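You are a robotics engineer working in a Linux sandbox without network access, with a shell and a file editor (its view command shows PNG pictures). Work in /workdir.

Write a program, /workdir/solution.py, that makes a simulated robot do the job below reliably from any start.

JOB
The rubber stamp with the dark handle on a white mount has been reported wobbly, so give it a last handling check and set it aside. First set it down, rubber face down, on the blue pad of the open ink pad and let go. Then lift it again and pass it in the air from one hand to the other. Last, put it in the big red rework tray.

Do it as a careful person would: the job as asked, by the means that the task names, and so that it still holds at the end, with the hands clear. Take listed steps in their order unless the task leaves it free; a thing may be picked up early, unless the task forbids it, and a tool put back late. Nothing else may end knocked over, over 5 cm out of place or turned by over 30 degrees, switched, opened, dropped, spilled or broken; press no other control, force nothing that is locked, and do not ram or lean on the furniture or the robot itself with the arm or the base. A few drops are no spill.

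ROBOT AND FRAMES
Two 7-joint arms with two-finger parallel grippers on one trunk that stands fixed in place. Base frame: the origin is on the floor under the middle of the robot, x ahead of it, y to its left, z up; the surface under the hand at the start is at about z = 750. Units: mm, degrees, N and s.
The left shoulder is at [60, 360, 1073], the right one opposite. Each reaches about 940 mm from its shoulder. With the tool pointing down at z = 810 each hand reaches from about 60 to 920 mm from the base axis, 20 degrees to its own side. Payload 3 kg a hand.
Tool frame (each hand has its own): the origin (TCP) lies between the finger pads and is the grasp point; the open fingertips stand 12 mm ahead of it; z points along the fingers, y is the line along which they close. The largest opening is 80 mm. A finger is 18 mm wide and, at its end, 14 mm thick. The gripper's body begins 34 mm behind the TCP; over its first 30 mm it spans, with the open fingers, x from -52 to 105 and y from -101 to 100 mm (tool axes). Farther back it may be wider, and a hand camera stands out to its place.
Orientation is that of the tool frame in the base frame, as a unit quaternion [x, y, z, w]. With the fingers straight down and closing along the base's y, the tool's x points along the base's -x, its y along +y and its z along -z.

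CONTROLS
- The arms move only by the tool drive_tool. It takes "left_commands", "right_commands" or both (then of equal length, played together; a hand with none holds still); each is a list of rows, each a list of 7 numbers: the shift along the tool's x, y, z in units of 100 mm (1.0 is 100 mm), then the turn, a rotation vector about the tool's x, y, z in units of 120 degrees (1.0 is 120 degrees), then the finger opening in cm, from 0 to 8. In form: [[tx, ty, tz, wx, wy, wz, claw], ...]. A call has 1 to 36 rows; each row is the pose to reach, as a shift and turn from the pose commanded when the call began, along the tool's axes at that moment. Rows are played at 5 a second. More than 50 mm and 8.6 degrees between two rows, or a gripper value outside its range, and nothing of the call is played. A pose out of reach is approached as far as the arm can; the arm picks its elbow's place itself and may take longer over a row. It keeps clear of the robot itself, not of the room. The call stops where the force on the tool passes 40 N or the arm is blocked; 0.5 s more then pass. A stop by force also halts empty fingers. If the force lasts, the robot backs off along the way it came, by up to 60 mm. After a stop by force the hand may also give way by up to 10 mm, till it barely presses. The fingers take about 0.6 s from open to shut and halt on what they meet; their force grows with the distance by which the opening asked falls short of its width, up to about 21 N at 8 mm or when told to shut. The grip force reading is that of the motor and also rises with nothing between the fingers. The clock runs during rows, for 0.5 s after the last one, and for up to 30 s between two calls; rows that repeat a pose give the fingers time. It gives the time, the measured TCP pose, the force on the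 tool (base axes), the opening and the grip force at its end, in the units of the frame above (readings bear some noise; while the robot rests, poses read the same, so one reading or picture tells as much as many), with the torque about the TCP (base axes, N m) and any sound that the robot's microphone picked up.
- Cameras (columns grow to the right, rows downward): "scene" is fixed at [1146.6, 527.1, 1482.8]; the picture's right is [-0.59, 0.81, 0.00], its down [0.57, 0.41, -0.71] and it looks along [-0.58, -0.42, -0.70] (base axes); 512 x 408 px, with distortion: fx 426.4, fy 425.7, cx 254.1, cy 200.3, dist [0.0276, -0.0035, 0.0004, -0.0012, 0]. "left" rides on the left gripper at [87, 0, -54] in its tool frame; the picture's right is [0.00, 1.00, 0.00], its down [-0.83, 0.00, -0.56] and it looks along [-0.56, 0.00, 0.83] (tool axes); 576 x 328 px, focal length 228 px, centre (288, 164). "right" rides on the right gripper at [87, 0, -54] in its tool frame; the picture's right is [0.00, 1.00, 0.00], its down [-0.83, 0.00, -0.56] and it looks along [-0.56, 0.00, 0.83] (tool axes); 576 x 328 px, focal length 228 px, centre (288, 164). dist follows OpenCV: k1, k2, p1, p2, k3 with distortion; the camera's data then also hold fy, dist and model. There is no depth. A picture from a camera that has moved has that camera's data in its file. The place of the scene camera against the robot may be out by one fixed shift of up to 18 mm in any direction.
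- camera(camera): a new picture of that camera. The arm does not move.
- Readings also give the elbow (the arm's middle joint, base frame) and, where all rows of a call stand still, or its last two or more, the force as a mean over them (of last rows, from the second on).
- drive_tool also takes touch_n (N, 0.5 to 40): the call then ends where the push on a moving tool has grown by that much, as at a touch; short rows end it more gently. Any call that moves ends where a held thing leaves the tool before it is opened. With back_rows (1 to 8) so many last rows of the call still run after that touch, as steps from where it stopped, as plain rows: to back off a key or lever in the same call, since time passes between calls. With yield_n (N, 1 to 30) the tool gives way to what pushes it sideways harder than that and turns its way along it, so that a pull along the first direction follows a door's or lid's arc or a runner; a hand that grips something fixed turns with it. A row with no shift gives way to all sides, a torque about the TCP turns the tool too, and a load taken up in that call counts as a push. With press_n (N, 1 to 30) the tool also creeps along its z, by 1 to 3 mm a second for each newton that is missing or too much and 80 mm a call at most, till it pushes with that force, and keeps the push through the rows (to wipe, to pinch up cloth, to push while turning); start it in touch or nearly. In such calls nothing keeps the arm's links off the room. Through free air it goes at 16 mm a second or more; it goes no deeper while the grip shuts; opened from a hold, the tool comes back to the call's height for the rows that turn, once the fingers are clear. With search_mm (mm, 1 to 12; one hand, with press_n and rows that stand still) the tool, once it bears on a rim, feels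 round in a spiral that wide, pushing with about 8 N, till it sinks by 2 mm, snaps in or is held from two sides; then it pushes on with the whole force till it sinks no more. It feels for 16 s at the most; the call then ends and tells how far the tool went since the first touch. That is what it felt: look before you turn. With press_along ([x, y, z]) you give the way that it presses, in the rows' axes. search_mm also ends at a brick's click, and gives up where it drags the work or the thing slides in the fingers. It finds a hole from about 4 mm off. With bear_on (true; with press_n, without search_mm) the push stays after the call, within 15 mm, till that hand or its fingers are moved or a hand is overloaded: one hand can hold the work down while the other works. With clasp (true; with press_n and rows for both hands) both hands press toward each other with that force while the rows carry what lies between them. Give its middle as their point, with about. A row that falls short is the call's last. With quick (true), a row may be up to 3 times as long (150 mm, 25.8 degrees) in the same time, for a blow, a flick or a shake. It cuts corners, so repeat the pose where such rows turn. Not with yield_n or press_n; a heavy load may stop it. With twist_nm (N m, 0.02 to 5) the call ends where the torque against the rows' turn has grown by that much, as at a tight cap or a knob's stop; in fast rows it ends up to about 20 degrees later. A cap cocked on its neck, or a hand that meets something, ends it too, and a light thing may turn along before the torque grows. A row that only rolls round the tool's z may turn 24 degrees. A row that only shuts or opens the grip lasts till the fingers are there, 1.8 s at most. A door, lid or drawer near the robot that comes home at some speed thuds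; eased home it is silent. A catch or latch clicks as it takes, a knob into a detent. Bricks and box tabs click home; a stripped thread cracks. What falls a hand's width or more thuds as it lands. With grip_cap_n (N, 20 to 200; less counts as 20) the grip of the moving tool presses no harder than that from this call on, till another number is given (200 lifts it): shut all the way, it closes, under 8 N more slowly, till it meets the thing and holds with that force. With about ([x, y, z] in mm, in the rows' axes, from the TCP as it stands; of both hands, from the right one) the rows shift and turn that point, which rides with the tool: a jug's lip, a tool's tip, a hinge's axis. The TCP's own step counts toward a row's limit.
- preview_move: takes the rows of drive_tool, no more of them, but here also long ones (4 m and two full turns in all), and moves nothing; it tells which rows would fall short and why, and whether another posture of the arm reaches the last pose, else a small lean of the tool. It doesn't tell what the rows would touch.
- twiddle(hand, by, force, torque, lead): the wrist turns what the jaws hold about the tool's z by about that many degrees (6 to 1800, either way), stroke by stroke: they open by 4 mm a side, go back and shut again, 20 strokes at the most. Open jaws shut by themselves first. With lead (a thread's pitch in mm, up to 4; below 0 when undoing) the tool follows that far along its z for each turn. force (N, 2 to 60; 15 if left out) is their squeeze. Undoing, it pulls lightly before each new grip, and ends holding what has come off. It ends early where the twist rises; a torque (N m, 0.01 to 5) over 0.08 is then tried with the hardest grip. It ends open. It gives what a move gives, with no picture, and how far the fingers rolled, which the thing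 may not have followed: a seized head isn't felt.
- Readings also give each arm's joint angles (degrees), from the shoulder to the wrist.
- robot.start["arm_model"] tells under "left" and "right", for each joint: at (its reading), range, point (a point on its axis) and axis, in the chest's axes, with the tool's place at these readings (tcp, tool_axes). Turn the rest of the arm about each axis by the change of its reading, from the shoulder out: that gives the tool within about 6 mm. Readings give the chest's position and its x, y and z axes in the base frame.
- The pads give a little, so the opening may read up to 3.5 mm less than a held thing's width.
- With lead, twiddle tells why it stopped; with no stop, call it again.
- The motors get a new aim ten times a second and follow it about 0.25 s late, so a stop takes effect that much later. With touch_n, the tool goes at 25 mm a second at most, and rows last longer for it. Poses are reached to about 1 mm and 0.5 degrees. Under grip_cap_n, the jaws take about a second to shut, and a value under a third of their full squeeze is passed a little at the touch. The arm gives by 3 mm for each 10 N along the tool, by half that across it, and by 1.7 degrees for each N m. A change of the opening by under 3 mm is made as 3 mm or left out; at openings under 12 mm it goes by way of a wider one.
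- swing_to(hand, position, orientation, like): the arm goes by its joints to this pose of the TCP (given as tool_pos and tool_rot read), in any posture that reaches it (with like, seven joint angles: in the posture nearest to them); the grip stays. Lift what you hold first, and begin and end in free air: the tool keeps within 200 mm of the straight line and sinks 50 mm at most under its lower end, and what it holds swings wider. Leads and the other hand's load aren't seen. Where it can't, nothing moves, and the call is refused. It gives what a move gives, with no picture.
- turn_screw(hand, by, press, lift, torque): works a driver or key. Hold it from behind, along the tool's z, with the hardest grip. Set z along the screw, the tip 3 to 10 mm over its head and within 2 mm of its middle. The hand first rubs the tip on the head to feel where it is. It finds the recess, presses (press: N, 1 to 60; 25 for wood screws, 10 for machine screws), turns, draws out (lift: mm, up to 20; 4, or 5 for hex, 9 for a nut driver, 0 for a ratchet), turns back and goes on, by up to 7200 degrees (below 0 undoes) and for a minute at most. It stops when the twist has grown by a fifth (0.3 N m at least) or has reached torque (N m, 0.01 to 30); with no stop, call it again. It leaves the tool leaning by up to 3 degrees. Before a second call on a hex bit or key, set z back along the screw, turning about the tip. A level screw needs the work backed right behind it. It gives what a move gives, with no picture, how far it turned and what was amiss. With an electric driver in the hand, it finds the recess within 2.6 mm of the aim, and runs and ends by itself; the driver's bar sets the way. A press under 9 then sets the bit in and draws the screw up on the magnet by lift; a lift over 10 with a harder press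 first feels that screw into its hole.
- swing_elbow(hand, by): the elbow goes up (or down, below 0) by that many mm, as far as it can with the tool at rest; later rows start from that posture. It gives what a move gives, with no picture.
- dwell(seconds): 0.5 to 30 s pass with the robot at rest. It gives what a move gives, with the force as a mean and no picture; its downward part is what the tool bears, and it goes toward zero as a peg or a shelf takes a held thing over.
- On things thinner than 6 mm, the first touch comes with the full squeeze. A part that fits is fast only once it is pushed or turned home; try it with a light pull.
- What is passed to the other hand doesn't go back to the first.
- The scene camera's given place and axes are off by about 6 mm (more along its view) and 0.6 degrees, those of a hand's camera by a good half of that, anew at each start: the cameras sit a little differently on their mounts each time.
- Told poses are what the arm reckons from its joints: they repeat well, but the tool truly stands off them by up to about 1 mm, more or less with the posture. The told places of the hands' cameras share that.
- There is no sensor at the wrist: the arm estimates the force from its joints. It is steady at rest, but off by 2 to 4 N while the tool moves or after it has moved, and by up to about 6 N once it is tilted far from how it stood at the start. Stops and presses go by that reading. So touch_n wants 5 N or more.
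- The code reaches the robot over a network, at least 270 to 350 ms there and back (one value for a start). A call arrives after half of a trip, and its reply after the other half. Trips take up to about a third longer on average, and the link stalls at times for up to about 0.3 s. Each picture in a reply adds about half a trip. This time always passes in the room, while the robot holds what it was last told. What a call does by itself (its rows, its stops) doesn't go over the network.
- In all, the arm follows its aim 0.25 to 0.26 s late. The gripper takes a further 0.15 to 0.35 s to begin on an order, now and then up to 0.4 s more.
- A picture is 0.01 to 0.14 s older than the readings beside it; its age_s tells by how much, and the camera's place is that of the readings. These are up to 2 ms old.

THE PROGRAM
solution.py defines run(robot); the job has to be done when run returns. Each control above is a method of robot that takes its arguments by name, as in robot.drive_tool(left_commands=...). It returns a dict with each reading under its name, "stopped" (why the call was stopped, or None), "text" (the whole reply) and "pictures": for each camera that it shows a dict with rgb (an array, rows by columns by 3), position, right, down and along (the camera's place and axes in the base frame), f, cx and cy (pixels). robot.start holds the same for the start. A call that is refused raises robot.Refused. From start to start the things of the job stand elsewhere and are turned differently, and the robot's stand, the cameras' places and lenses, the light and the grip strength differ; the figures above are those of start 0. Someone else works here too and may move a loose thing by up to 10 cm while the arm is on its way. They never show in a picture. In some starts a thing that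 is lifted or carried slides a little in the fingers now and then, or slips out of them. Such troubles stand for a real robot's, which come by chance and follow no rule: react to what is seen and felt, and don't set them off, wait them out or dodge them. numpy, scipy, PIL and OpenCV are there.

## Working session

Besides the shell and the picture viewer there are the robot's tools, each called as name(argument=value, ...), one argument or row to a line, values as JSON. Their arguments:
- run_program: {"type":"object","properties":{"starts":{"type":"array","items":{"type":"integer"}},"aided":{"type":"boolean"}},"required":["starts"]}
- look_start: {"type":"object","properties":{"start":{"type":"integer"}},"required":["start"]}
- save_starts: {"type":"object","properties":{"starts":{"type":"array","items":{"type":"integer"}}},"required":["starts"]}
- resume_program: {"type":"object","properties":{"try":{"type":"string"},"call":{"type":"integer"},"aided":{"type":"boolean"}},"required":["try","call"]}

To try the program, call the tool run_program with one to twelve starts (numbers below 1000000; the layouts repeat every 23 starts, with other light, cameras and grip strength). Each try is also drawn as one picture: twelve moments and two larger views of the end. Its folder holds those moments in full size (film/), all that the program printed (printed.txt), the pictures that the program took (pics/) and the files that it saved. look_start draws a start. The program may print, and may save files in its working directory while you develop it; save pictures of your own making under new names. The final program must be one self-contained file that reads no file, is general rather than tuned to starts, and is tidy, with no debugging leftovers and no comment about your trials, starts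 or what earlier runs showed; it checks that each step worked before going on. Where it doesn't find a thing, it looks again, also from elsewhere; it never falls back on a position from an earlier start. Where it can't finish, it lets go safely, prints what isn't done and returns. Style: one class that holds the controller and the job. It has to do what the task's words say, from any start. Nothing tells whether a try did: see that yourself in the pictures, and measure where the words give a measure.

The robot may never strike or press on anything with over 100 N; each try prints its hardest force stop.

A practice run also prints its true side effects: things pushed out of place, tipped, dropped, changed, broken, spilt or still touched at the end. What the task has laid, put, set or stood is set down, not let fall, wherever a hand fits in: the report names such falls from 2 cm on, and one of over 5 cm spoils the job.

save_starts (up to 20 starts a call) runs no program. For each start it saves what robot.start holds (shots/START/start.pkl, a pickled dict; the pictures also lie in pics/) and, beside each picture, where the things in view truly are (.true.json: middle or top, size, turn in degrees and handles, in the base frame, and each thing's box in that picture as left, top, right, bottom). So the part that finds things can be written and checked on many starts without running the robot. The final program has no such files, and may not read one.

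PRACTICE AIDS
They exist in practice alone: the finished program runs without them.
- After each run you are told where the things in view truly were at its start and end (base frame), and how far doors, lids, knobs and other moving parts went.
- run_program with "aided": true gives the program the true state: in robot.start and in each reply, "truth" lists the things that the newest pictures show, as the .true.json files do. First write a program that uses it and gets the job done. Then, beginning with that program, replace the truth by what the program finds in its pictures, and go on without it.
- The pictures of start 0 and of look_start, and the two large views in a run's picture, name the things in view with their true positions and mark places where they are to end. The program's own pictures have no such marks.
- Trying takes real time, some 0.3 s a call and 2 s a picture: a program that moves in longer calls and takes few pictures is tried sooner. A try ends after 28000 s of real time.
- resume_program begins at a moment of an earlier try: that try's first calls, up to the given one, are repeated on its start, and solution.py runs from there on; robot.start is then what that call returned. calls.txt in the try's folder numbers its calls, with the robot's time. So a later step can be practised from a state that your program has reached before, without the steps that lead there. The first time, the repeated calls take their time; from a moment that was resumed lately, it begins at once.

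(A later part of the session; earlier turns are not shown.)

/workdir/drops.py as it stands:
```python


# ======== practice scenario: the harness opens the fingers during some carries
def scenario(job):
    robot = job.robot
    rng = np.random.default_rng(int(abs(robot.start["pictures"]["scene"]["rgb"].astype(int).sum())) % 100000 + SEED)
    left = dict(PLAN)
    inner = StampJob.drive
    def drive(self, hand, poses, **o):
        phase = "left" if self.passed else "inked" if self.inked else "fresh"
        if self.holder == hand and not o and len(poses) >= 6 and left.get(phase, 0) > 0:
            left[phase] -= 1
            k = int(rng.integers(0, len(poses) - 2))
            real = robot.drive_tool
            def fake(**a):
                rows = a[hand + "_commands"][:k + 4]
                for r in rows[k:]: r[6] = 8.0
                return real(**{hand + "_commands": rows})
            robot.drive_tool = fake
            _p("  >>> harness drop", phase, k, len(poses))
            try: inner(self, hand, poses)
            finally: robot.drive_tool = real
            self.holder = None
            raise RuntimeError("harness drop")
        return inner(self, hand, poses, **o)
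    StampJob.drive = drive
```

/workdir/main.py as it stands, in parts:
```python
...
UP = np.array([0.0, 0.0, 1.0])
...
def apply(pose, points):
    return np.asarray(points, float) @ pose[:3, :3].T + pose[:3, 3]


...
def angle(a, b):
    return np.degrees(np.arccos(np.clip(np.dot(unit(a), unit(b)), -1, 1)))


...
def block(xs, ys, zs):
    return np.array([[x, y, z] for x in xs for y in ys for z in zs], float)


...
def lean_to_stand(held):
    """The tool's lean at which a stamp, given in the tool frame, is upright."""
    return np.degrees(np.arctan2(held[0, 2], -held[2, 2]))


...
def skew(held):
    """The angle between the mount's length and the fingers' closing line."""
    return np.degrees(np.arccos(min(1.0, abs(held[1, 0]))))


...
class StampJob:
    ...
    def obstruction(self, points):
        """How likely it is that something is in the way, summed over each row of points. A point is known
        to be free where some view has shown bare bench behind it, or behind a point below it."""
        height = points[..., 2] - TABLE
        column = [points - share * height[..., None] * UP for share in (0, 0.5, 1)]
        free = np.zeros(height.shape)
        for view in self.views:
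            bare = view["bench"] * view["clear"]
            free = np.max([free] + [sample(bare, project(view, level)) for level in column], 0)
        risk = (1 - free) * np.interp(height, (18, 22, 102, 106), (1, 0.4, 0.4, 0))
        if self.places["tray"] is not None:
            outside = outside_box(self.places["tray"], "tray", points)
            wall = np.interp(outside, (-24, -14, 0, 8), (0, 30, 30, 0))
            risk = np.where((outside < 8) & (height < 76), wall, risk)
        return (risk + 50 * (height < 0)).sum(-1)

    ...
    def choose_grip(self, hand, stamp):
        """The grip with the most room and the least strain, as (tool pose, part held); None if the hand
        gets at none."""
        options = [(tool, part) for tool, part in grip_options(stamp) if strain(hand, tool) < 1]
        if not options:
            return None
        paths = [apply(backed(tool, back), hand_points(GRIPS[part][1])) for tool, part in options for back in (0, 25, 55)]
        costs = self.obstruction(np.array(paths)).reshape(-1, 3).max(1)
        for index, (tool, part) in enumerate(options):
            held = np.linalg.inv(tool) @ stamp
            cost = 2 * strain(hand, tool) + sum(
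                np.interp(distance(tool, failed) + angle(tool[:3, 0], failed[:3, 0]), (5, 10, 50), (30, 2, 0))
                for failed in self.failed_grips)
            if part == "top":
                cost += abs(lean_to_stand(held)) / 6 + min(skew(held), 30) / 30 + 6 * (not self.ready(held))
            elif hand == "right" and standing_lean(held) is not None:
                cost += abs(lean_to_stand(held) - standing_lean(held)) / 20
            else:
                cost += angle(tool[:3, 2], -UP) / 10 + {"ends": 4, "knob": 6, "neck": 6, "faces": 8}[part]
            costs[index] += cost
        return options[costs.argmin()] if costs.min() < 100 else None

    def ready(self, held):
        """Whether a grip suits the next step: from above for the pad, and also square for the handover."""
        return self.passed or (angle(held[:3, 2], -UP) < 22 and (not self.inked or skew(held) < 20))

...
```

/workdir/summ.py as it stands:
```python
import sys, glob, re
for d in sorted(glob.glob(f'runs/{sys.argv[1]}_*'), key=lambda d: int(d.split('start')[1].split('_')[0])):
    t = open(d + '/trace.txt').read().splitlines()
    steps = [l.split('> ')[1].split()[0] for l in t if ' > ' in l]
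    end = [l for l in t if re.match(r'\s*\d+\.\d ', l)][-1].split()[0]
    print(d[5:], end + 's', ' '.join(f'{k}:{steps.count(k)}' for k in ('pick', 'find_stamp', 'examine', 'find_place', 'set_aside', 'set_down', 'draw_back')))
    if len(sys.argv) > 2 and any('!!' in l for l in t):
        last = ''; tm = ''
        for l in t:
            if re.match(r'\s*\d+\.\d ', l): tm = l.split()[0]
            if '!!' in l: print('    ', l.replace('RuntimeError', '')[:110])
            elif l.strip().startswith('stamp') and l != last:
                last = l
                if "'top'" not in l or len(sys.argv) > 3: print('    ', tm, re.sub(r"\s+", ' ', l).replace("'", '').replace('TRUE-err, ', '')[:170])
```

```bash
cd /workdir && python summ.py 010 v all; cut -c1-230 runs/010_start20/trace.txt | head -90
```

```text
010_start0 148.2s pick:4 find_stamp:3 examine:3 find_place:1 set_aside:0 set_down:2 draw_back:2
     15.9  stamp [ 633. -235.3 749.7] tilt 0 ([-1.0, -0.3, -0.3], (0.1), tilt, 0) grip (right, top, lean, 0, tostand, 0, (0.03), (0.0))
       30.3 !! ('the stamp slipped out of the fingers')
     43.0  stamp [ 616.3 -198. 749. ] tilt 0 ([-0.6, -0.0, -1.0], (0.2), tilt, 0) grip (right, top, lean, 0, tostand, 0, (0.43), (0.0))
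     70.7  stamp [507.6 39.5 761.7] tilt 1 ([-0.0, 0.4, -1.4], (0.0), tilt, 0) grip (right, top, lean, 1, tostand, 0, (0.08), (2.9))
       80.6 !! ('the stamp slipped out of the fingers')
     94.1  stamp [506.2 37.1 762.8] tilt 0 ([-0.7, -0.8, -1.2], (0.3), tilt, 0) grip (right, top, lean, 0, tostand, 0, (0.07), (0.2))
010_start2 90.6s pick:2 find_stamp:1 examine:1 find_place:1 set_aside:0 set_down:2 draw_back:0
010_start15 99.7s pick:2 find_stamp:1 examine:1 find_place:1 set_aside:0 set_down:2 draw_back:0
010_start20 142.8s pick:4 find_stamp:3 examine:3 find_place:1 set_aside:0 set_down:2 draw_back:2
     14.0  stamp [ 635.1 -151.9 748.7] tilt 1 ([0.3, -0.6, -1.3], (0.6), tilt, 0) grip (right, top, lean, 1, tostand, 0, (0.1), (0.8))
       22.9 !! ("something is in the fingers' way")
     35.9  stamp [ 635.2 -151.6 747.8] tilt 1 ([0.4, -0.2, -2.2], (0.7), tilt, 0) grip (right, top, lean, 1, tostand, 0, (0.22), (0.0))
       47.0 !! ('the stamp slipped out of the fingers')
     60.9  stamp [ 629.4 -151.8 748.5] tilt 1 ([0.6, -0.5, -1.5], (0.5), tilt, 0) grip (right, top, lean, 1, tostand, 0, (0.09), (0.0))
     86.6  stamp [423.7 -27.5 763.8] tilt 0 ([2.2, 1.2, -0.5], (0.2), tilt, 0) grip (right, top, lean, 0, tostand, 0, (0.12), (0.0))
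010_start21 100.5s pick:2 find_stamp:1 examine:1 find_place:1 set_aside:0 set_down:2 draw_back:0
010_start22 92.3s pick:2 find_stamp:1 examine:1 find_place:1 set_aside:0 set_down:2 draw_back:0
   2.3     r n=7 at [ 449.6 -399.5 1080.4] err 0.8 w 80.1 F [-0.2, 0.6, -0.4] q [  4 -28  -9 145  -4  63  -2]  
   2.3 > find_place tray left
   4.5     l n=4 at [ 445.5  383.8 1071.1] err 1.4 w 80.1 F [0.5, -1.2, 1.3] q [ -4 -13   0 130   0  86   0]  
         see tray 0.97 0.87 ([430.0, 385.0], -174)
   4.5 > ink
   4.5 > find_stamp right
   7.3     r n=6 at [ 520.  -209.4 1069.6] err 0.7 w 80.1 F [0.2, -0.7, -1.2] q [ 15   4   4 111   0  89   0]  
         see ink pad 0.96 1.0 ([422.0, -27.0], -166)
   7.3 > examine right
  10.3     r n=7 at [ 634.1 -151.8  900.4] err 0.6 w 80.1 F [0.0, -0.5, 0.6] q [ 18  23   2 114  -1  44  31]  
  14.0     r n=10 at [ 635.  -151.3  899.7] err 0.4 w 80.1 F [0.9, 0.6, -0.8] q [  7  24  13 114  -8  43 -35]  
         stamp [ 635.1 -151.9  748.7] tilt 1 ('TRUE-err', [0.3, -0.6, -1.3], (0.6), 'tilt', 0) grip ('right', 'top', 'lean', 1, 'tostand', 0, (0.1), (0.8))
  14.0 > pick right
         stamp [ 635.1 -151.9  748.7] tilt 1 ('TRUE-err', [0.3, -0.6, -1.3], (0.6), 'tilt', 0) grip ('right', 'top', 'lean', 1, 'tostand', 0, (0.1), (0.8))
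  16.7     r n=2 at [ 635.7 -150.3  870.5] err 0.7 w 60.0 F [-0.1, -1.1, -1.1] q [ 10  27  11 113  -8  41 -26]  
  17.7     r n=1 at [ 635.4 -151.2  862.9] err 0.8 w 60.0 F [0.1, 0.0, -0.7] q [  9  28  11 113  -8  40 -26]  
  21.5     r n=11 at [ 635.4 -152.1  813.6] err 5.7 w 60.0 F [-0.4, 0.3, -0.3] q [ 10  34  10 113 -10  35 -25] {'touch_n': 7} stopped in row 11 (right hand): the force on the tool change
  22.9     r n=2 at [ 635.8 -151.3  812.8] err 4.9 w 60.0 F [0.3, -0.4, 0.2] q [ 11  34   9 112 -10  35 -25] {'touch_n': 7} stopped in row 2 (right hand): the force on the tool changed
  22.9 !! RuntimeError("something is in the fingers' way")
  22.9 > draw_back
  24.4     r n=4 at [ 635.8 -150.6  882.4] err 0.6 w 60.0 F [0.5, 1.1, -1.5] q [  9  26  11 113  -8  42 -26]  
  26.2 > ink
  26.2 > find_stamp right
  29.0     r n=8 at [ 629.8 -154.1 1070.4] err 0.5 w 80.1 F [1.2, -1.1, -0.6] q [14 27  8 79 -3 98  2]  
         see ink pad 0.98 1.0 ([422.0, -28.0], -165)
  29.0 > examine right
  32.3     r n=8 at [ 633.6 -151.5  900.5] err 0.7 w 80.1 F [-0.6, -0.5, 0.2] q [ 16  23   4 114  -2  43  31]  
  35.9     r n=10 at [ 634.9 -150.7  899.5] err 0.6 w 80.1 F [0.4, 0.4, -0.2] q [  6  24  15 113  -9  44 -34]  
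         stamp [ 635.2 -151.6  747.8] tilt 1 ('TRUE-err', [0.4, -0.2, -2.2], (0.7), 'tilt', 0) grip ('right', 'top', 'lean', 1, 'tostand', 0, (0.22), (0.0))
  35.9 > pick right
         stamp [ 635.2 -151.6  747.8] tilt 1 ('TRUE-err', [0.4, -0.2, -2.2], (0.7), 'tilt', 0) grip ('right', 'top', 'lean', 1, 'tostand', 0, (0.22), (0.0))
  38.6     r n=5 at [ 636.4 -150.5  870. ] err 0.7 w 60.0 F [-0.9, -0.1, -0.4] q [  1  28  20 112 -15  42 -67]  
  39.6     r n=1 at [ 636.5 -150.4  862.1] err 1.0 w 60.0 F [0.6, -0.7, 0.5] q [  1  29  20 112 -15  41 -67]  
  43.2     r n=11 at [ 634.7 -150.9  807.2] err 0.5 w 60.0 F [1.0, 1.0, -0.2] q [  3  35  17 112 -19  35 -64] {'touch_n': 7} 
  45.5     r n=2 at [ 634.8 -151.1  807.1] err 0.2 w 24.6 F [0.9, 0.8, -0.2] q [  3  35  17 112 -19  35 -64]  
  47.0     r n=3 at [ 635.1 -151.6  851.7] err 0.7 w 0.0 F [0.0, -0.4, -1.1] q [  2  30  19 113 -16  39 -66]  stopped in row 3 (right hand): the held thing left the tool;
  47.0 !! RuntimeError('the stamp slipped out of the fingers')
  47.0 > draw_back
  48.6     r n=4 at [ 634.2 -150.2  921.9] err 0.7 w 0.0 F [0.2, 0.2, -0.2] q [  0  23  21 113 -13  47 -68]  
  50.4 > ink
  50.4 > find_stamp right
  54.1     r n=14 at [ 630.  -154.2 1069.2] err 0.8 w 80.1 F [0.5, 0.9, -1.5] q [11 27 12 79 -4 98  3]  
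         see ink pad 0.98 1.0 ([423.0, -28.0], -166)
  54.1 > examine right
  57.4     r n=8 at [ 627.5 -153.1  900.8] err 1.3 w 80.1 F [-0.6, 0.7, 1.0] q [ 13  22   7 115  -4  43  33]  
  60.9     r n=10 at [ 628.9 -151.6  899.8] err 0.3 w 80.1 F [-1.3, 0.0, 0.4] q [  3  24  18 114 -11  44 -33]  
         stamp [ 629.4 -151.8  748.5] tilt 1 ('TRUE-err', [0.6, -0.5, -1.5], (0.5), 'tilt', 0) grip ('right', 'top', 'lean', 1, 'tostand', 0, (0.09), (0.0))
  60.9 > pick right
         stamp [ 629.4 -151.8  748.5] tilt 1 ('TRUE-err', [0.6, -0.5, -1.5], (0.5), 'tilt', 0) grip ('right', 'top', 'lean', 1, 'tostand', 0, (0.09), (0.0))
  63.4     r n=1 at [ 630.1 -150.1  862.4] err 1.0 w 60.0 F [1.0, -0.5, -0.1] q [  5  28  16 114 -12  39 -25]  
  67.3     r n=11 at [ 630.4 -152.1  810.7] err 3.4 w 60.0 F [-2.4, -0.3, 0.6] q [  7  34  13 114 -15  34 -22] {'touch_n': 7} stopped in row 11 (right hand): the force on the tool change
  69.9     r n=2 at [ 629.6 -151.3  810.4] err 1.2 w 25.5 F [0.1, -0.4, -0.5] q [  7  34  13 114 -14  34 -23]  
  71.3     r n=3 at [ 629.8 -152.3  855.3] err 1.0 w 25.5 F [0.5, 1.4, -1.8] q [  5  28  15 115 -12  38 -24]  
         held: knob [0.1 0.3 1.8] axis [-0.2 -0.4] x [-0.0, -1.0, 0.01] like 0.53 ('TRUE-err', [0.5, -0.4, -1.0], (-0.6), 'tilt', 1)
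  71.3 > bring_over ink pad 47
  72.8     r n=1 at [ 630.  -152.1  859.6] err 0.3 w 25.5 F [0.5, 0.1, -0.7] q [  5  28  15 115 -12  39 -24]  
  75.6     r n=9 at [422.1 -27.  858.8] err 1.2 w 25.5 F [-0.6, -0.7, 0.6] q [  9  15  32 139 -16  29 -50]  
         held: knob [0.1 0.3 1.8] axis [-0.2 -0.4] x [-0.0, -1.0, 0.01] like 0.53 ('TRUE-err', [-0.2, -0.2, -1.5], (-0.7), 'tilt', 1)
         see ink pad 0.99 0.68 ([424.0, -26.0], -166)
  75.6 > set_down 764.0
  77.2     r n=1 at [424.7 -26.6 858.7] err 0.8 w 25.5 F [-0.4, -0.5, -0.3] q [  9  15  32 139 -16  29 -50]  
  79.2     r n=6 at [423.6 -26.2 830.1] err 0.8 w 25.5 F [0.8, -0.3, -0.7] q [ 12  20  28 138 -21  26 -46] {'touch_n': 6} 
  81.5     r n=11 at [425.5 -25.6 824.8] err 7.6 w 25.5 F [0.3, 0.2, -0.3] q [ 12  20  28 138 -22  26 -45] {'touch_n': 5} stopped in row 7 (right hand): the force on the tool changed
  83.1     r n=2 at [425.  -26.4 824.9] err 0.9 w 49.5 F [-0.5, 0.7, 0.9] q [ 12  20  28 138 -22  26 -45]  
  84.8     r n=4 at [424.7 -26.1 880. ] err 0.4 w 49.5 F [0.1, 0.7, -0.9] q [  8  12  34 139 -12  32 -52]  
         see ink pad 0.98 0.63 ([424.0, -27.0], -166)
  86.6 > hand_over
         stamp [423.7 -27.5 763.8] tilt 0 ('TRUE-err', [2.2, 1.2, -0.5], (0.2), 'tilt', 0) grip ('right', 'top', 'lean', 0, 'tostand', 0, (0.12), (0.0))
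  86.6 > pick right
         stamp [423.7 -27.5 763.8] tilt 0 ('TRUE-err', [2.2, 1.2, -0.5], (0.2), 'tilt', 0) grip ('right', 'top', 'lean', 0, 'tostand', 0, (0.12), (0.0))
  89.5     r n=1 at [423.1 -27.4 877.1] err 0.4 w 60.3 F [0.1, -0.3, -0.7] q [  8  12  34 139 -13  31 -52]  
  92.6     r n=11 at [423.7 -28.  822.4] err 0.6 w 60.3 F [0.3, -0.7, 0.2] q [ 12  21  28 138 -22  26 -45] {'touch_n': 7} 
  94.7     r n=2 at [423.6 -28.  822.5] err 0.1 w 24.9 F [0.2, -0.8, 0.1] q [ 12  21  28 138 -22  26 -45]  
  96.1     r n=3 at [423.3 -27.8 867. ] err 0.6 w 24.9 F [0.3, 0.2, -2.1] q [  8  14  33 138 -14  31 -51]  
         held: knob [-4.3 -0.   0.4] axis [-2.8  1.2] x [-0.01, -1.0, -0.02] like 0.57 ('TRUE-err', [-0.0, 1.4, -1.8], (2.1), 'tilt', 1)
  99.2     r n=8 at [560.6 -59.4 915.4] err 0.9 w 24.9 F [0.5, -1.2, 0.9] q [ -38   35   65  130   34   20 -103]  
         held: knob [-4.3 -0.   0.4] axis [-2.8  1.2] x [-0.01, -1.0, -0.02] like 0.39 ('TRUE-err', [0.1, 2.0, 0.5], (-3.0), 'tilt', 45)
 104.6     l n=20 at [560.9  85.5 989.1] err 1.1 w 80.1 F [-2.5, -0.1, -2.4] q [  14    7    6  128   64   46 -118]  
 106.2     l n=4 at [560.2  17.7 922.9] err 0.8 w 80.1 F [-2.4, -0.8, -0.5] q [  18   18   11  123   71   38 -122]  
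         held: knob [ 0.8 -0.2 -3.2] axis [0.6 1.2] x [-0.0, -1.0, -0.02] like 0.5 ('TRUE-err', [0.0, -2.8, 0.4], (0.3), 'tilt', 45)
 108.2     l n=1 at [562.1  14.7 924.3] err 1.1 w 80.1 F [-2.2, 0.4, -2.5] q [  18   18   11  123   71   37 -121]  
 111.4     l n=12 at [561.6 -25.5 885.1] err 0.7 w 80.1 F [-0.5, 0.8, -1.6] q [  20   26   13  118   75   32 -124] {'touch_n': 7} 
         held: knob [-3.5  0.1  0.9] axis [-1.4  1.7] x [0.01, -1.0, -0.03] like 0.37 ('TRUE-err', [-0.0, 2.6, -0.1], (-1.6), 'tilt', 45)
 113.0     l n=1 at [561.1 -20.  883.6] err 0.7 w 80.1 F [-1.4, -1.5, -0.6] q [  20   26   13  118   73   34 -124]  
 115.1     l n=2 at [561.3 -20.1 883.7] err 0.2 w 57.6 F [-1.1, -1.1, -0.8] q [  20   26   13  118   73   34 -124]  
 117.0     r n=2 at [560.4 -59.  915.4] err 0.0 w 70.5 F [-0.1, -1.0, 2.4] q [ -38   35   65  130   34   20 -103]  
 118.8     r n=5 at [ 560.1 -136.2  993.2] err 0.5 w 70.5 F [1.0, 0.6, 0.0] q [ -64   22   82  133   38   37 -105]  
 118.8 > put_away
 123.2     r n=18 at [ 450.5 -400.9 1079.2] err 1.3 w 80.1 F [0.5, 1.1, -1.2] q [-137   39  137  144  -27   69   17]  
 123.2 > bring_over tray 150
```

View /workdir/runs/010_start20/film.png

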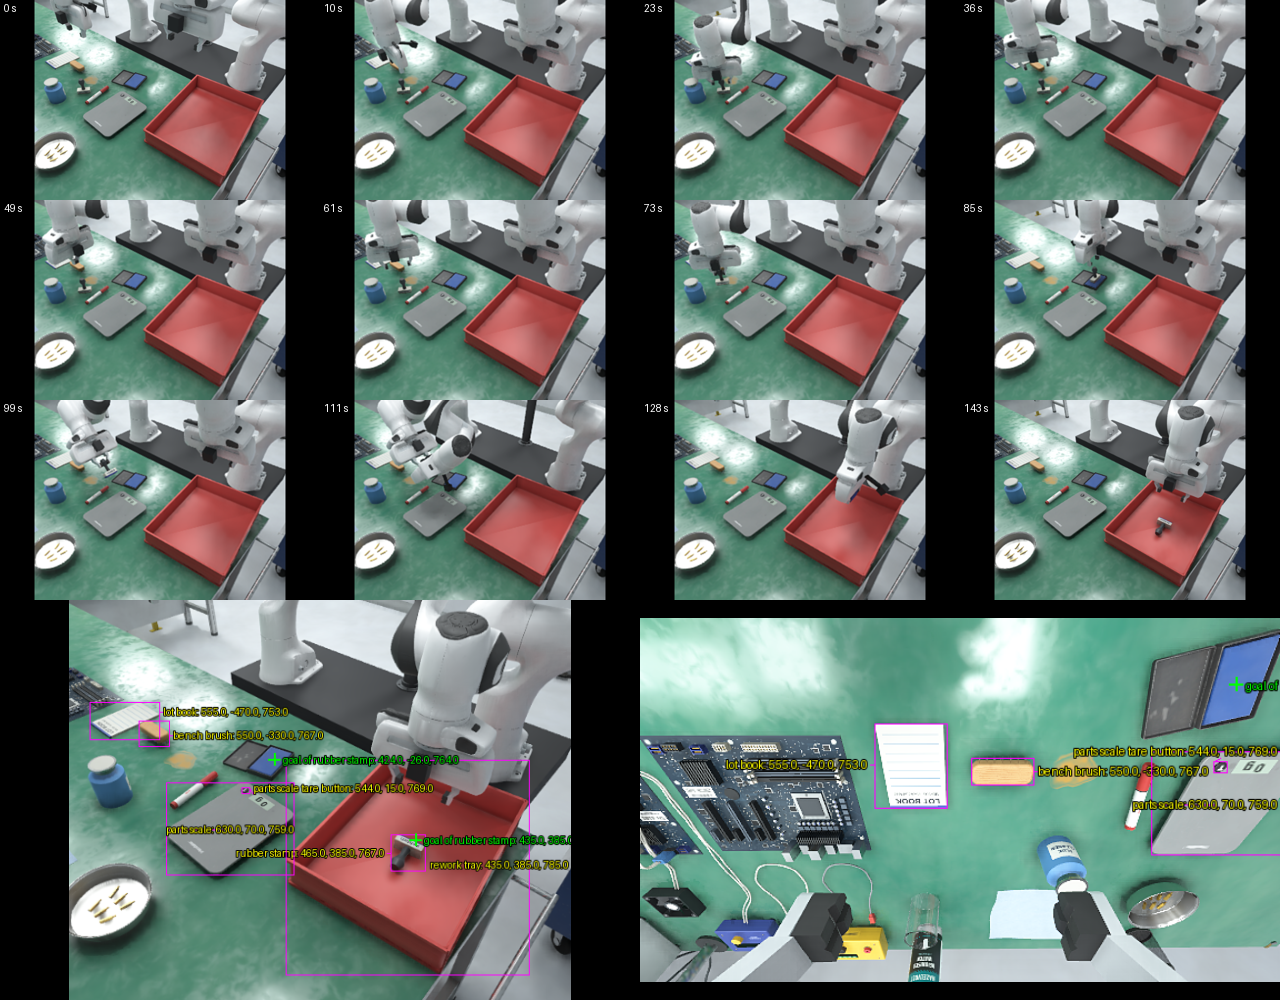

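```bash
cd /workdir && python - <<'EOF'
s = open('main.py').read()
def rep(a, b, n=1):
    global s
    assert s.count(a) == n, (a, s.count(a))
    s = s.replace(a, b)
rep('''np.interp(height, (18, 22, 102, 106), (1, 0.4, 0.4, 0))''', '''np.interp(height, (18, 22, 100, 103), (1, 0.25, 0.25, 0))''')
rep('''            risk = np.where((outside < 8) & (height < 76), wall, risk)''', '''            risk = np.where(outside < 8, wall * (height < 76), risk)''')
rep('''        costs = self.obstruction(np.array(paths)).reshape(-1, 3).max(1)
''', '''        costs = self.obstruction(np.array(paths)).reshape(-1, 3).max(1)
        if options[0][1] == "top":
            room = block(np.linspace(-44, 44, 5), np.linspace(-114, 114, 12), (-34,))
            costs += np.minimum(6 * self.obstruction(np.array([apply(tool, room) for tool, _ in options])), 20)
''')
rep('''                cost += abs(lean_to_stand(held)) / 6 + min(skew(held), 30) / 30 + 6 * (not self.ready(held))''',
    '''                cost += angle(held[:3, 2], -UP) / 6 + min(skew(held), 30) / 30 + 6 * (not self.ready(held))''')
open('main.py', 'w').write(s)
EOF
(cat main.py hook.py drops.py; echo 'SEED=0; PLAN={"fresh":1,"inked":1,"left":1}') > solution.py
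```

```text
(no output)
```

run_program(
  starts=[14,15,17,19,20,21,22],
  aided=true,
)

```text
start 14: the program ran to its end; ended at 273 s after 157 calls; force stops 0; side effects: none; picture: runs/011_start14/film.png
truly, at the start (base frame, mm): rubber stamp middle [544.0, -207.0, 787.0], turned -99.0 degrees; ink pad top [409.0, 26.0, 764.0], turned -40.0 degrees; rework tray middle [612.0, 384.0, 785.0], turned 172.0 degrees; parts scale tare button middle [644.0, -35.0, 769.0], slid to -0.0 (shut 0.0, open 2.0); marker pen middle [710.0, -130.0, 759.0], turned -172.0 degrees; bench brush middle [650.0, -380.0, 767.0], turned -90.0 degrees; ink pad middle [432.0, 54.0, 758.0], turned -40.0 degrees; parts scale middle [730.0, 20.0, 759.0], turned -90.0 degrees; flux cleaner wick pot middle [840.0, -250.0, 799.0], turned -180.0 degrees
truly, at the end (base frame, mm): rubber stamp middle [615.0, 416.0, 767.0], turned 173.0 degrees; rework tray middle [612.0, 384.0, 785.0], turned 172.0 degrees; bench brush middle [650.0, -380.0, 767.0], turned -90.0 degrees; lot book middle [655.0, -520.0, 753.0], turned -90.0 degrees; parts scale middle [730.0, 20.0, 759.0], turned -90.0 degrees; ink pad middle [432.0, 54.0, 758.0], turned -40.0 degrees; parts scale tare button middle [644.0, -35.0, 769.0], slid to -0.0 (shut 0.0, open 2.0)
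truly, parts that move: parts scale tare button slides from 0 (shut) to 2 (open) mm: -0 at the start, -0 to -0 on the way, -0 at the end
Done: the stamp was inked, passed from hand to hand and laid in the rework tray.

start 15: the program ran to its end; ended at 416 s after 248 calls; force stops 0; side effects: none; picture: runs/011_start15/film.png
truly, at the start (base frame, mm): rubber stamp middle [334.0, -256.0, 787.0], turned -134.0 degrees; ink pad top [324.0, -94.0, 764.0], turned -17.0 degrees; rework tray middle [647.0, 402.0, 785.0], turned 10.0 degrees; flux cleaner wick pot middle [740.0, -200.0, 799.0], turned -180.0 degrees; marker pen middle [610.0, -80.0, 759.0], turned -172.0 degrees; bench brush middle [550.0, -330.0, 767.0], turned -90.0 degrees; parts scale tare button middle [544.0, 15.0, 769.0], slid to -0.0 (shut 0.0, open 2.0); parts scale middle [630.0, 70.0, 759.0], turned -90.0 degrees; ink pad middle [335.0, -59.0, 758.0], turned -17.0 degrees; lot book middle [555.0, -470.0, 753.0], turned -90.0 degrees
truly, at the end (base frame, mm): rubber stamp middle [618.0, 398.0, 767.0], turned -80.0 degrees; ink pad top [322.0, -100.0, 764.0], turned -17.0 degrees; rework tray middle [647.0, 402.0, 785.0], turned 10.0 degrees; bench brush middle [550.0, -330.0, 767.0], turned -90.0 degrees; lot book middle [555.0, -470.0, 753.0], turned -90.0 degrees; parts scale middle [630.0, 70.0, 759.0], turned -90.0 degrees; brass standoff middle [879.0, 91.0, 767.0], turned 169.0 degrees; parts scale tare button middle [544.0, 15.0, 769.0], slid to -0.0 (shut 0.0, open 2.0); brass standoff middle [879.0, 70.0, 767.0], turned -173.0 degrees; brass standoff middle [915.0, 91.0, 767.0], turned 160.0 degrees; steel parts dish middle [900.0, 70.0, 771.0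], turned 180.0 degrees
truly, parts that move: parts scale tare button slides from 0 (shut) to 2 (open) mm: -0 at the start, -0 to -0 on the way, -0 at the end
Done: the stamp was inked, passed from hand to hand and laid in the rework tray.

start 17: the program ran to its end; ended at 400 s after 227 calls; force stops 0; side effects: none; picture: runs/011_start17/film.png
truly, at the start (base frame, mm): rubber stamp middle [483.0, -124.0, 787.0], turned 137.0 degrees; ink pad top [616.0, -298.0, 764.0], turned 32.0 degrees; rework tray middle [687.0, 345.0, 785.0], turned -87.0 degrees; ink pad middle [597.0, -267.0, 758.0], turned 32.0 degrees; parts scale tare button middle [744.0, -35.0, 769.0], slid to -0.0 (shut 0.0, open 2.0); bench brush middle [750.0, -380.0, 767.0], turned -90.0 degrees; marker pen middle [810.0, -130.0, 759.0], turned -172.0 degrees
truly, at the end (base frame, mm): rubber stamp middle [689.0, 320.0, 767.0], turned 3.0 degrees; ink pad top [616.0, -298.0, 764.0], turned 32.0 degrees; rework tray middle [687.0, 345.0, 785.0], turned -87.0 degrees; ink pad middle [597.0, -267.0, 758.0], turned 32.0 degrees; parts scale middle [830.0, 20.0, 759.0], turned -90.0 degrees; parts scale tare button middle [744.0, -35.0, 769.0], slid to -0.0 (shut 0.0, open 2.0); bench brush middle [750.0, -380.0, 767.0], turned -90.0 degrees
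truly, parts that move: parts scale tare button slides from 0 (shut) to 2 (open) mm: -0 at the start, -0 to -0 on the way, -0 at the end
Done: the stamp was inked, passed from hand to hand and laid in the rework tray.

start 19: the program ran to its end; ended at 636 s after 359 calls; force stops 0; side effects: none; picture: runs/011_start19/film.png
truly, at the start (base frame, mm): rubber stamp middle [491.0, -412.0, 787.0], turned -31.0 degrees; ink pad top [530.0, -106.0, 764.0], turned 134.0 degrees; rework tray middle [641.0, 374.0, 785.0], turned -171.0 degrees; ink pad middle [504.0, -131.0, 758.0], turned 134.0 degrees; bench brush middle [650.0, -380.0, 767.0], turned -90.0 degrees; marker pen middle [710.0, -130.0, 759.0], turned -172.0 degrees; parts scale tare button middle [644.0, -35.0, 769.0], slid to -0.0 (shut 0.0, open 2.0); parts scale middle [730.0, 20.0, 759.0], turned -90.0 degrees; flux cleaner wick pot middle [840.0, -250.0, 799.0], turned 180.0 degrees; lot book middle [655.0, -520.0, 753.0], turned -90.0 degrees
truly, at the end (base frame, mm): rubber stamp middle [610.0, 366.0, 767.0], turned 99.0 degrees; ink pad top [530.0, -106.0, 764.0], turned 134.0 degrees; rework tray middle [641.0, 374.0, 785.0], turned -171.0 degrees; bench brush middle [650.0, -380.0, 767.0], turned -90.0 degrees; parts scale middle [730.0, 20.0, 759.0], turned -90.0 degrees; lot book middle [655.0, -520.0, 753.0], turned -90.0 degrees; parts scale tare button middle [644.0, -35.0, 769.0], slid to -0.0 (shut 0.0, open 2.0); ink pad middle [504.0, -131.0, 758.0], turned 134.0 degrees
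truly, parts that move: parts scale tare button slides from 0 (shut) to 2 (open) mm: -0 at the start, -0 to -0 on the way, -0 at the end
Done: the stamp was inked, passed from hand to hand and laid in the rework tray.

start 20: the program ran to its end; ended at 476 s after 276 calls; force stops 0; side effects: none; picture: runs/011_start20/film.png
truly, at the start (base frame, mm): rubber stamp middle [635.0, -151.0, 787.0], turned 142.0 degrees; ink pad top [424.0, -26.0, 764.0], turned -166.0 degrees; rework tray middle [435.0, 385.0, 785.0], turned -174.0 degrees; flux cleaner wick pot middle [740.0, -200.0, 799.0], turned -180.0 degrees; marker pen middle [610.0, -80.0, 759.0], turned -172.0 degrees; bench brush middle [550.0, -330.0, 767.0], turned -90.0 degrees; parts scale tare button middle [544.0, 15.0, 769.0], slid to -0.0 (shut 0.0, open 2.0); ink pad middle [433.0, -61.0, 758.0], turned -166.0 degrees; parts scale middle [630.0, 70.0, 759.0], turned -90.0 degrees; lot book middle [555.0, -470.0, 753.0], turned -90.0 degrees; brass standoff middle [879.0, 49.0, 767.0], turned -155.0 degrees
truly, at the end (base frame, mm): rubber stamp middle [413.0, 356.0, 767.0], turned 7.0 degrees; ink pad top [424.0, -26.0, 764.0], turned -166.0 degrees; rework tray middle [435.0, 385.0, 785.0], turned -174.0 degrees; bench brush middle [550.0, -330.0, 767.0], turned -90.0 degrees; lot book middle [555.0, -470.0, 753.0], turned -90.0 degrees; parts scale middle [630.0, 70.0, 759.0], turned -90.0 degrees; parts scale tare button middle [544.0, 15.0, 769.0], slid to -0.0 (shut 0.0, open 2.0)
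truly, parts that move: parts scale tare button slides from 0 (shut) to 2 (open) mm: -0 at the start, -0 to -0 on the way, -0 at the end
Done: the stamp was inked, passed from hand to hand and laid in the rework tray.

start 21: the program ran to its end; ended at 421 s after 248 calls; force stops 0; side effects: none; picture: runs/011_start21/film.png
truly, at the start (base frame, mm): rubber stamp middle [349.0, -258.0, 787.0], turned 84.0 degrees; ink pad top [314.0, 46.0, 764.0], turned -121.0 degrees; rework tray middle [570.0, 373.0, 785.0], turned 90.0 degrees; marker pen middle [610.0, -80.0, 759.0], turned -172.0 degrees; parts scale tare button middle [544.0, 15.0, 769.0], slid to -0.0 (shut 0.0, open 2.0); bench brush middle [550.0, -330.0, 767.0], turned -90.0 degrees; flux cleaner wick pot middle [740.0, -200.0, 799.0], turned -180.0 degrees; parts scale middle [630.0, 70.0, 759.0], turned -90.0 degrees; ink pad middle [345.0, 27.0, 758.0], turned -121.0 degrees
truly, at the end (base frame, mm): rubber stamp middle [580.0, 426.0, 767.0], turned 164.0 degrees; ink pad top [314.0, 46.0, 764.0], turned -121.0 degrees; rework tray middle [570.0, 373.0, 785.0], turned 90.0 degrees; bench brush middle [550.0, -330.0, 767.0], turned -90.0 degrees; parts scale middle [630.0, 70.0, 759.0], turned -90.0 degrees; lot book middle [555.0, -470.0, 753.0], turned -90.0 degrees; parts scale tare button middle [544.0, 15.0, 769.0], slid to -0.0 (shut 0.0, open 2.0); ink pad middle [345.0, 27.0, 758.0], turned -121.0 degrees; brass standoff middle [879.0, 91.0, 767.0], turned 169.0 degrees
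truly, parts that move: parts scale tare button slides from 0 (shut) to 2 (open) mm: -0 at the start, -0 to -0 on the way, -0 at the end
Done: the stamp was inked, passed from hand to hand and laid in the rework tray.

start 22: the program ran to its end; ended at 285 s after 173 calls; force stops 0; side effects: none; picture: runs/011_start22/film.png
truly, at the start (base frame, mm): rubber stamp middle [575.0, -374.0, 787.0], turned 0.0 degrees; ink pad top [575.0, -202.0, 764.0], turned -22.0 degrees; rework tray middle [666.0, 324.0, 785.0], turned -169.0 degrees; ink pad middle [588.0, -168.0, 758.0], turned -22.0 degrees; bench brush middle [750.0, -380.0, 767.0], turned -90.0 degrees; parts scale tare button middle [744.0, -35.0, 769.0], slid to -0.0 (shut 0.0, open 2.0); marker pen middle [810.0, -130.0, 759.0], turned -172.0 degrees
truly, at the end (base frame, mm): rubber stamp middle [671.0, 299.0, 767.0], turned 10.0 degrees; ink pad top [575.0, -202.0, 764.0], turned -22.0 degrees; rework tray middle [666.0, 324.0, 785.0], turned -169.0 degrees; parts scale middle [830.0, 20.0, 759.0], turned -90.0 degrees; parts scale tare button middle [744.0, -35.0, 769.0], slid to -0.0 (shut 0.0, open 2.0); ink pad middle [588.0, -168.0, 758.0], turned -22.0 degrees; bench brush middle [750.0, -380.0, 767.0], turned -90.0 degrees
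truly, parts that move: parts scale tare button slides from 0 (shut) to 2 (open) mm: -0 at the start, -0 to -0 on the way, -0 at the end
Done: the stamp was inked, passed from hand to hand and laid in the rework tray.
```

```bash
cd /workdir && python summ.py 011 v | uniq | cut -c1-200
```

```text
011_start14 272.8s pick:7 find_stamp:6 examine:6 find_place:1 set_aside:1 set_down:3 draw_back:4
       32.6 !! ('harness drop')
       81.8 !! ('harness drop')
     96.0  stamp [540.1 -27.3 782.8] tilt 109 ([0.5, -0.1, -0.5], (-0.5), tilt, 110) grip (right, knob, lean, 10, tostand, 99, (0.74), (0.8))
      184.8 !! ('harness drop')
     203.9  stamp [611.8 343.6 767.7] tilt 95 ([0.7, 0.9, -2.3], (5.7), tilt, 89) grip (left, ends, lean, 1, tostand, -95, (0.5), (0.0))
      216.3 !! ('the stamp is no longer where it was')
     237.0  stamp [611.6 343.1 766.8] tilt 92 ([1.1, -0.0, -1.6], (3.1), tilt, 89) grip (left, ends, lean, 18, tostand, 110, (0.64), (0.0))
011_start15 415.3s pick:10 find_stamp:9 examine:12 find_place:1 set_aside:4 set_down:6 draw_back:4
       33.4 !! ('harness drop')
       88.3 !! ('harness drop')
     144.0  stamp [413.6 -49.9 780.4] tilt 102 ([-2.2, -6.4, -0.5], (-2.8), tilt, 105) grip (right, faces, lean, 12, tostand, 112, (0.04), (0.8))
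     183.6  stamp [498.4 -76.2 780. ] tilt 110 ([-0.7, -0.4, -3.7], (0.1), tilt, 110) grip (right, knob, lean, 0, tostand, -110, (0.62), (0.0))
      193.1 !! ('the stamp is no longer where it was')
     210.3  stamp [498.9 -76.1 780.2] tilt 110 ([-0.1, -0.3, -3.5], (0.1), tilt, 110) grip (right, knob, lean, 0, tostand, 110, (0.67), (0.0))
     249.1  stamp [494.1 -46.1 779.4] tilt 110 ([0.4, 0.1, -4.1], (-0.3), tilt, 110) grip (right, knob, lean, 0, tostand, 110, (0.01), (0.0))
     282.9  stamp [512.9 -45.1 779.7] tilt 109 ([-0.5, -1.0, -3.6], (-0.5), tilt, 110) grip (right, knob, lean, 10, tostand, 99, (0.11), (0.0))
      371.2 !! ('harness drop')
     385.0  stamp [608.8 305.5 767.4] tilt 91 ([0.2, 0.3, 0.1], (1.5), tilt, 89) grip (left, ends, lean, 10, tostand, 81, (0.45), (0.1))
011_start17 399.8s pick:11 find_stamp:10 examine:10 find_place:1 set_aside:4 set_down:4 draw_back:7
       33.5 !! ('harness drop')
       93.4 !! ('harness drop')
     109.0  stamp [ 629.7 -135.7 781.8] tilt 110 ([-0.0, -0.6, -1.8], (-0.1), tilt, 110) grip (right, knob, lean, 20, tostand, 90, (0.92), (0.0))
      127.7 !! ('the stamp slipped out of the fingers')
     142.9  stamp [735.4 -81.7 773.7] tilt 103 ([1.5, -0.9, -3.6], (-1.1), tilt, 104) grip (right, faces, lean, 16, tostand, -33, (0.86), (2.1))
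     181.8  stamp [643.7 -97.8 760.5] tilt 89 ([0.5, -0.4, -1.8], (-0.1), tilt, 89) grip (right, knob, lean, 20, tostand, 69, (0.77), (0.5))
      188.3 !! ('the stamp is no longer where it was')
     204.4  stamp [547.1 -86.1 759.3] tilt 89 ([1.0, 0.1, -2.9], (-0.1), tilt, 89) grip (right, knob, lean, 20, tostand, 69, (0.74), (0.0))
      218.3 !! ('the stamp slipped out of the fingers')
     233.9  stamp [554.6 -89.2 760. ] tilt 89 ([0.0, -1.0, -2.4], (0.0), tilt, 89) grip (right, knob, lean, 20, tostand, 69, (0.74), (0.0))
      251.4 !! ('the stamp slipped out of the fingers')
     266.3  stamp [ 624.5 -134.7 760.2] tilt 89 ([0.0, 0.0, -2.1], (-0.1), tilt, 89) grip (right, knob, lean, 20, tostand, 69, (0.94), (0.0))
      357.0 !! ('the stamp slipped out of the fingers')
     370.9  stamp [559.4 -1.6 760.6] tilt 89 ([-0.4, 0.7, -1.5], (-0.2), tilt, 89) grip (left, ends, lean, 2, tostand, -89, (0.1), (0.0))
011_start19 635.7s pick:19 find_stamp:18 examine:18 find_place:1 set_aside:5 set_down:6 draw_back:13
       35.3 !! ('harness drop')
     48.6  stamp [ 499.8 -211.4 771. ] tilt 99 ([0.2, -0.5, -1.7], (-1.1), tilt, 100) grip (right, knob, lean, 20, tostand, 79, (0.29), (0.0))
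       66.8 !! ('the stamp slipped out of the fingers')
     82.3  stamp [ 494.1 -270.3 759.2] tilt 88 ([1.2, 1.0, -2.4], (-1.1), tilt, 89) grip (right, ends, lean, 0, tostand, -88, (0.05), (0.0))
       85.8 !! ('the stamp is no longer where it was')
     100.1  stamp [ 476.7 -336.9 759.2] tilt 88 ([1.0, 0.3, -2.8], (-0.5), tilt, 89) grip (right, ends, lean, 1, tostand, -88, (0.08), (0.0))
      111.7 !! ('the stamp slipped out of the fingers')
     125.5  stamp [ 472.1 -344.8 759.7] tilt 88 ([1.1, 0.5, -2.3], (-0.6), tilt, 89) grip (right, ends, lean, 1, tostand, -88, (0.08), (0.0))
     165.3  stamp [ 511.4 -333.7 761.2] tilt 89 ([0.9, -0.5, -1.3], (0.2), tilt, 89) grip (right, knob, lean, 20, tostand, 69, (0.78), (0.0))
      251.4 !! ('harness drop')
     267.5  stamp [503.1 -75.8 797.1] tilt 123 ([-0.5, 0.5, -1.3], (-0.7), tilt, 124) grip (right, knob, lean, 0, tostand, -123, (0.3), (0.0))
      272.1 !! ('the stamp is no longer where it was')
     287.8  stamp [503.9 -74.7 795.4] tilt 123 ([-0.0, 1.5, -2.8], (-0.9), tilt, 124) grip (right, knob, lean, 0, tostand, -123, (0.3), (0.0))
     329.9  stamp [482.3 27.8 781.9] tilt 110 ([-0.2, 0.7, -1.7], (0.0), tilt, 110) grip (right, knob, lean, 20, tostand, 90, (0.75), (2.6))
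      343.8 !! ('the stamp slipped out of the fingers')
     359.4  stamp [489.6 26.5 782.2] tilt 110 ([0.0, 0.1, -1.5], (0.1), tilt, 110) grip (right, knob, lean, 20, tostand, 90, (0.75), (2.5))
      452.0 !! ('harness drop')
     465.2  stamp [592.1 312. 764.8] tilt 89 ([-0.3, -1.7, -1.3], (-0.3), tilt, 89) grip (left, ends, lean, 0, tostand, -89, (0.17), (0.0))
      473.0 !! ('the stamp is no longer where it was')
     488.6  stamp [592.5 312.4 765.1] tilt 88 ([-0.0, -1.4, -0.7], (-0.9), tilt, 89) grip (left, ends, lean, 18, tostand, 106, (0.89), (0.0))
      506.2 !! ('the stamp slipped out of the fingers')
     521.8  stamp [591.8 312.4 764.8] tilt 88 ([0.1, -1.4, -1.1], (-0.7), tilt, 89) grip (left, ends, lean, 0, tostand, -88, (0.17), (0.0))
      529.6 !! ('the stamp is no longer where it was')
     546.2  stamp [591.5 312.8 765.9] tilt 89 ([-0.0, -0.9, -0.5], (0.1), tilt, 89) grip (left, ends, lean, 10, tostand, -99, (0.3), (0.0))
      560.6 !! ('the stamp slipped out of the fingers')
     575.2  stamp [593.8 386.3 767.4] tilt 91 ([-0.4, -1.3, -0.2], (2.0), tilt, 89) grip (left, ends, lean, 4, tostand, -91, (0.7), (0.0))
      586.7 !! ('the stamp is no longer where it was')
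     602.3  stamp [594.3 385.6 768.5] tilt 92 ([-0.5, -1.7, 0.5], (2.5), tilt, 89) grip (left, ends, lean, 1, tostand, 92, (0.55), (0.0))
011_start20 475.1s pick:13 find_stamp:12 examine:12 find_place:1 set_aside:5 set_down:6 draw_back:10
       32.5 !! ('harness drop')
     48.9  stamp [481.1 -80.5 771.1] tilt 100 ([0.2, -0.2, -2.1], (-0.4), tilt, 100) grip (right, knob, lean, 20, tostand, 80, (0.49), (0.0))
      129.3 !! ('harness drop')
     143.3  stamp [494.3 14.6 775. ] tilt 104 ([0.5, -0.3, -2.8], (-0.3), tilt, 104) grip (right, knob, lean, 0, tostand, -104, (0.32), (0.0))
      172.2 !! ('the stamp met nothing to rest on')
     199.3  stamp [ 426.5 -214.9 761.1] tilt 89 ([0.4, -0.7, -1.2], (-0.1), tilt, 89) grip (right, knob, lean, 10, tostand, 79, (0.68), (0.4))
      209.6 !! ('the stamp is no longer where it was')
     226.5  stamp [ 426.8 -214.4 759.9] tilt 89 ([0.6, -0.2, -2.2], (-0.4), tilt, 89) grip (right, knob, lean, 20, tostand, 69, (0.74), (1.9))
      237.8 !! ("something is in the fingers' way")
     254.2  stamp [ 426.8 -214.3 759.9] tilt 89 ([0.7, -0.1, -2.3], (-0.3), tilt, 89) grip (right, ends, lean, 2, tostand, 89, (0.58), (0.0))
      275.9 !! ('the stamp slipped out of the fingers')
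      276.6 !! ('the right arm was stopped')
     289.4  stamp [ 473. -225. 759.8] tilt 89 ([-0.4, -0.2, -2.6], (0.1), tilt, 89) grip (right, knob, lean, 20, tostand, 69, (0.87), (0.6))
      303.7 !! ('the stamp slipped out of the fingers')
     317.1  stamp [ 457.5 -219.8 760.3] tilt 89 ([-0.1, 0.1, -2.2], (0.1), tilt, 89) grip (right, knob, lean, 20, tostand, 69, (0.87), (0.2))
      375.9 !! ('the stamp slipped out of the fingers')
      433.9 !! ('harness drop')
     445.2  stamp [509.7 139.7 760.1] tilt 89 ([1.4, -1.5, -2.1], (-0.2), tilt, 89) grip (left, faces, lean, 1, tostand, -90, (0.4), (0.4))
011_start21 420.2s pick:7 find_stamp:6 examine:6 find_place:2 set_aside:2 set_down:12 draw_back:11
       33.8 !! ('harness drop')
       83.4 !! ('harness drop')
     98.3  stamp [304.7 46.7 781.5] tilt 107 ([-0.6, 0.3, -0.2], (-0.2), tilt, 107) grip (right, knob, lean, 0, tostand, -107, (0.21), (1.6))
     140.3  stamp [441.5 -65.9 762.3] tilt 90 ([-0.4, 0.8, -0.5], (0.7), tilt, 89) grip (right, knob, lean, 20, tostand, 70, (0.76), (0.6))
      230.7 !! ('harness drop')
     249.9  stamp [546.7 133.1 770.4] tilt 82 ([-7.6, -3.0, -5.7], (-6.6), tilt, 89) grip (left, knob, lean, 18, tostand, -64, (0.11), (18.5))
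      277.7 !! ('the stamp met nothing to rest on')
      293.6 !! ('the stamp met nothing to rest on')
      309.7 !! ('the stamp met nothing to rest on')
      325.6 !! ('the stamp met nothing to rest on')
      341.4 !! ('the stamp met nothing to rest on')
      357.3 !! ('the stamp met nothing to rest on')
      373.2 !! ('the stamp met nothing to rest on')
      400.6 !! ('the stamp met nothing to rest on')
011_start22 284.8s pick:8 find_stamp:7 examine:7 find_place:1 set_aside:2 set_down:4 draw_back:4
       32.0 !! ('harness drop')
       79.9 !! ('harness drop')
     94.4  stamp [ 697.3 -168. 761.8] tilt 90 ([0.3, -0.4, -1.0], (0.6), tilt, 89) grip (right, neck, lean, 0, tostand, -90, (0.07), (0.0))
     131.3  stamp [590.6 -31.5 760. ] tilt 89 ([1.3, -0.3, -2.2], (-0.3), tilt, 89) grip (right, knob, lean, 20, tostand, 69, (0.76), (0.6))
      220.9 !! ('harness drop')
     234.9  stamp [697.2 3.8 760. ] tilt 89 ([0.0, 0.1, -2.4], (0.2), tilt, 89) grip (left, ends, lean, 0, tostand, 89, (0.4), (0.1))
      243.7 !! ("something is in the fingers' way")
     256.6  stamp [697.4 3.5 760.2] tilt 89 ([0.2, -0.1, -2.1], (-0.0), tilt, 89) grip (left, knob, lean, 0, tostand, 89, (0.32), (0.0))
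```

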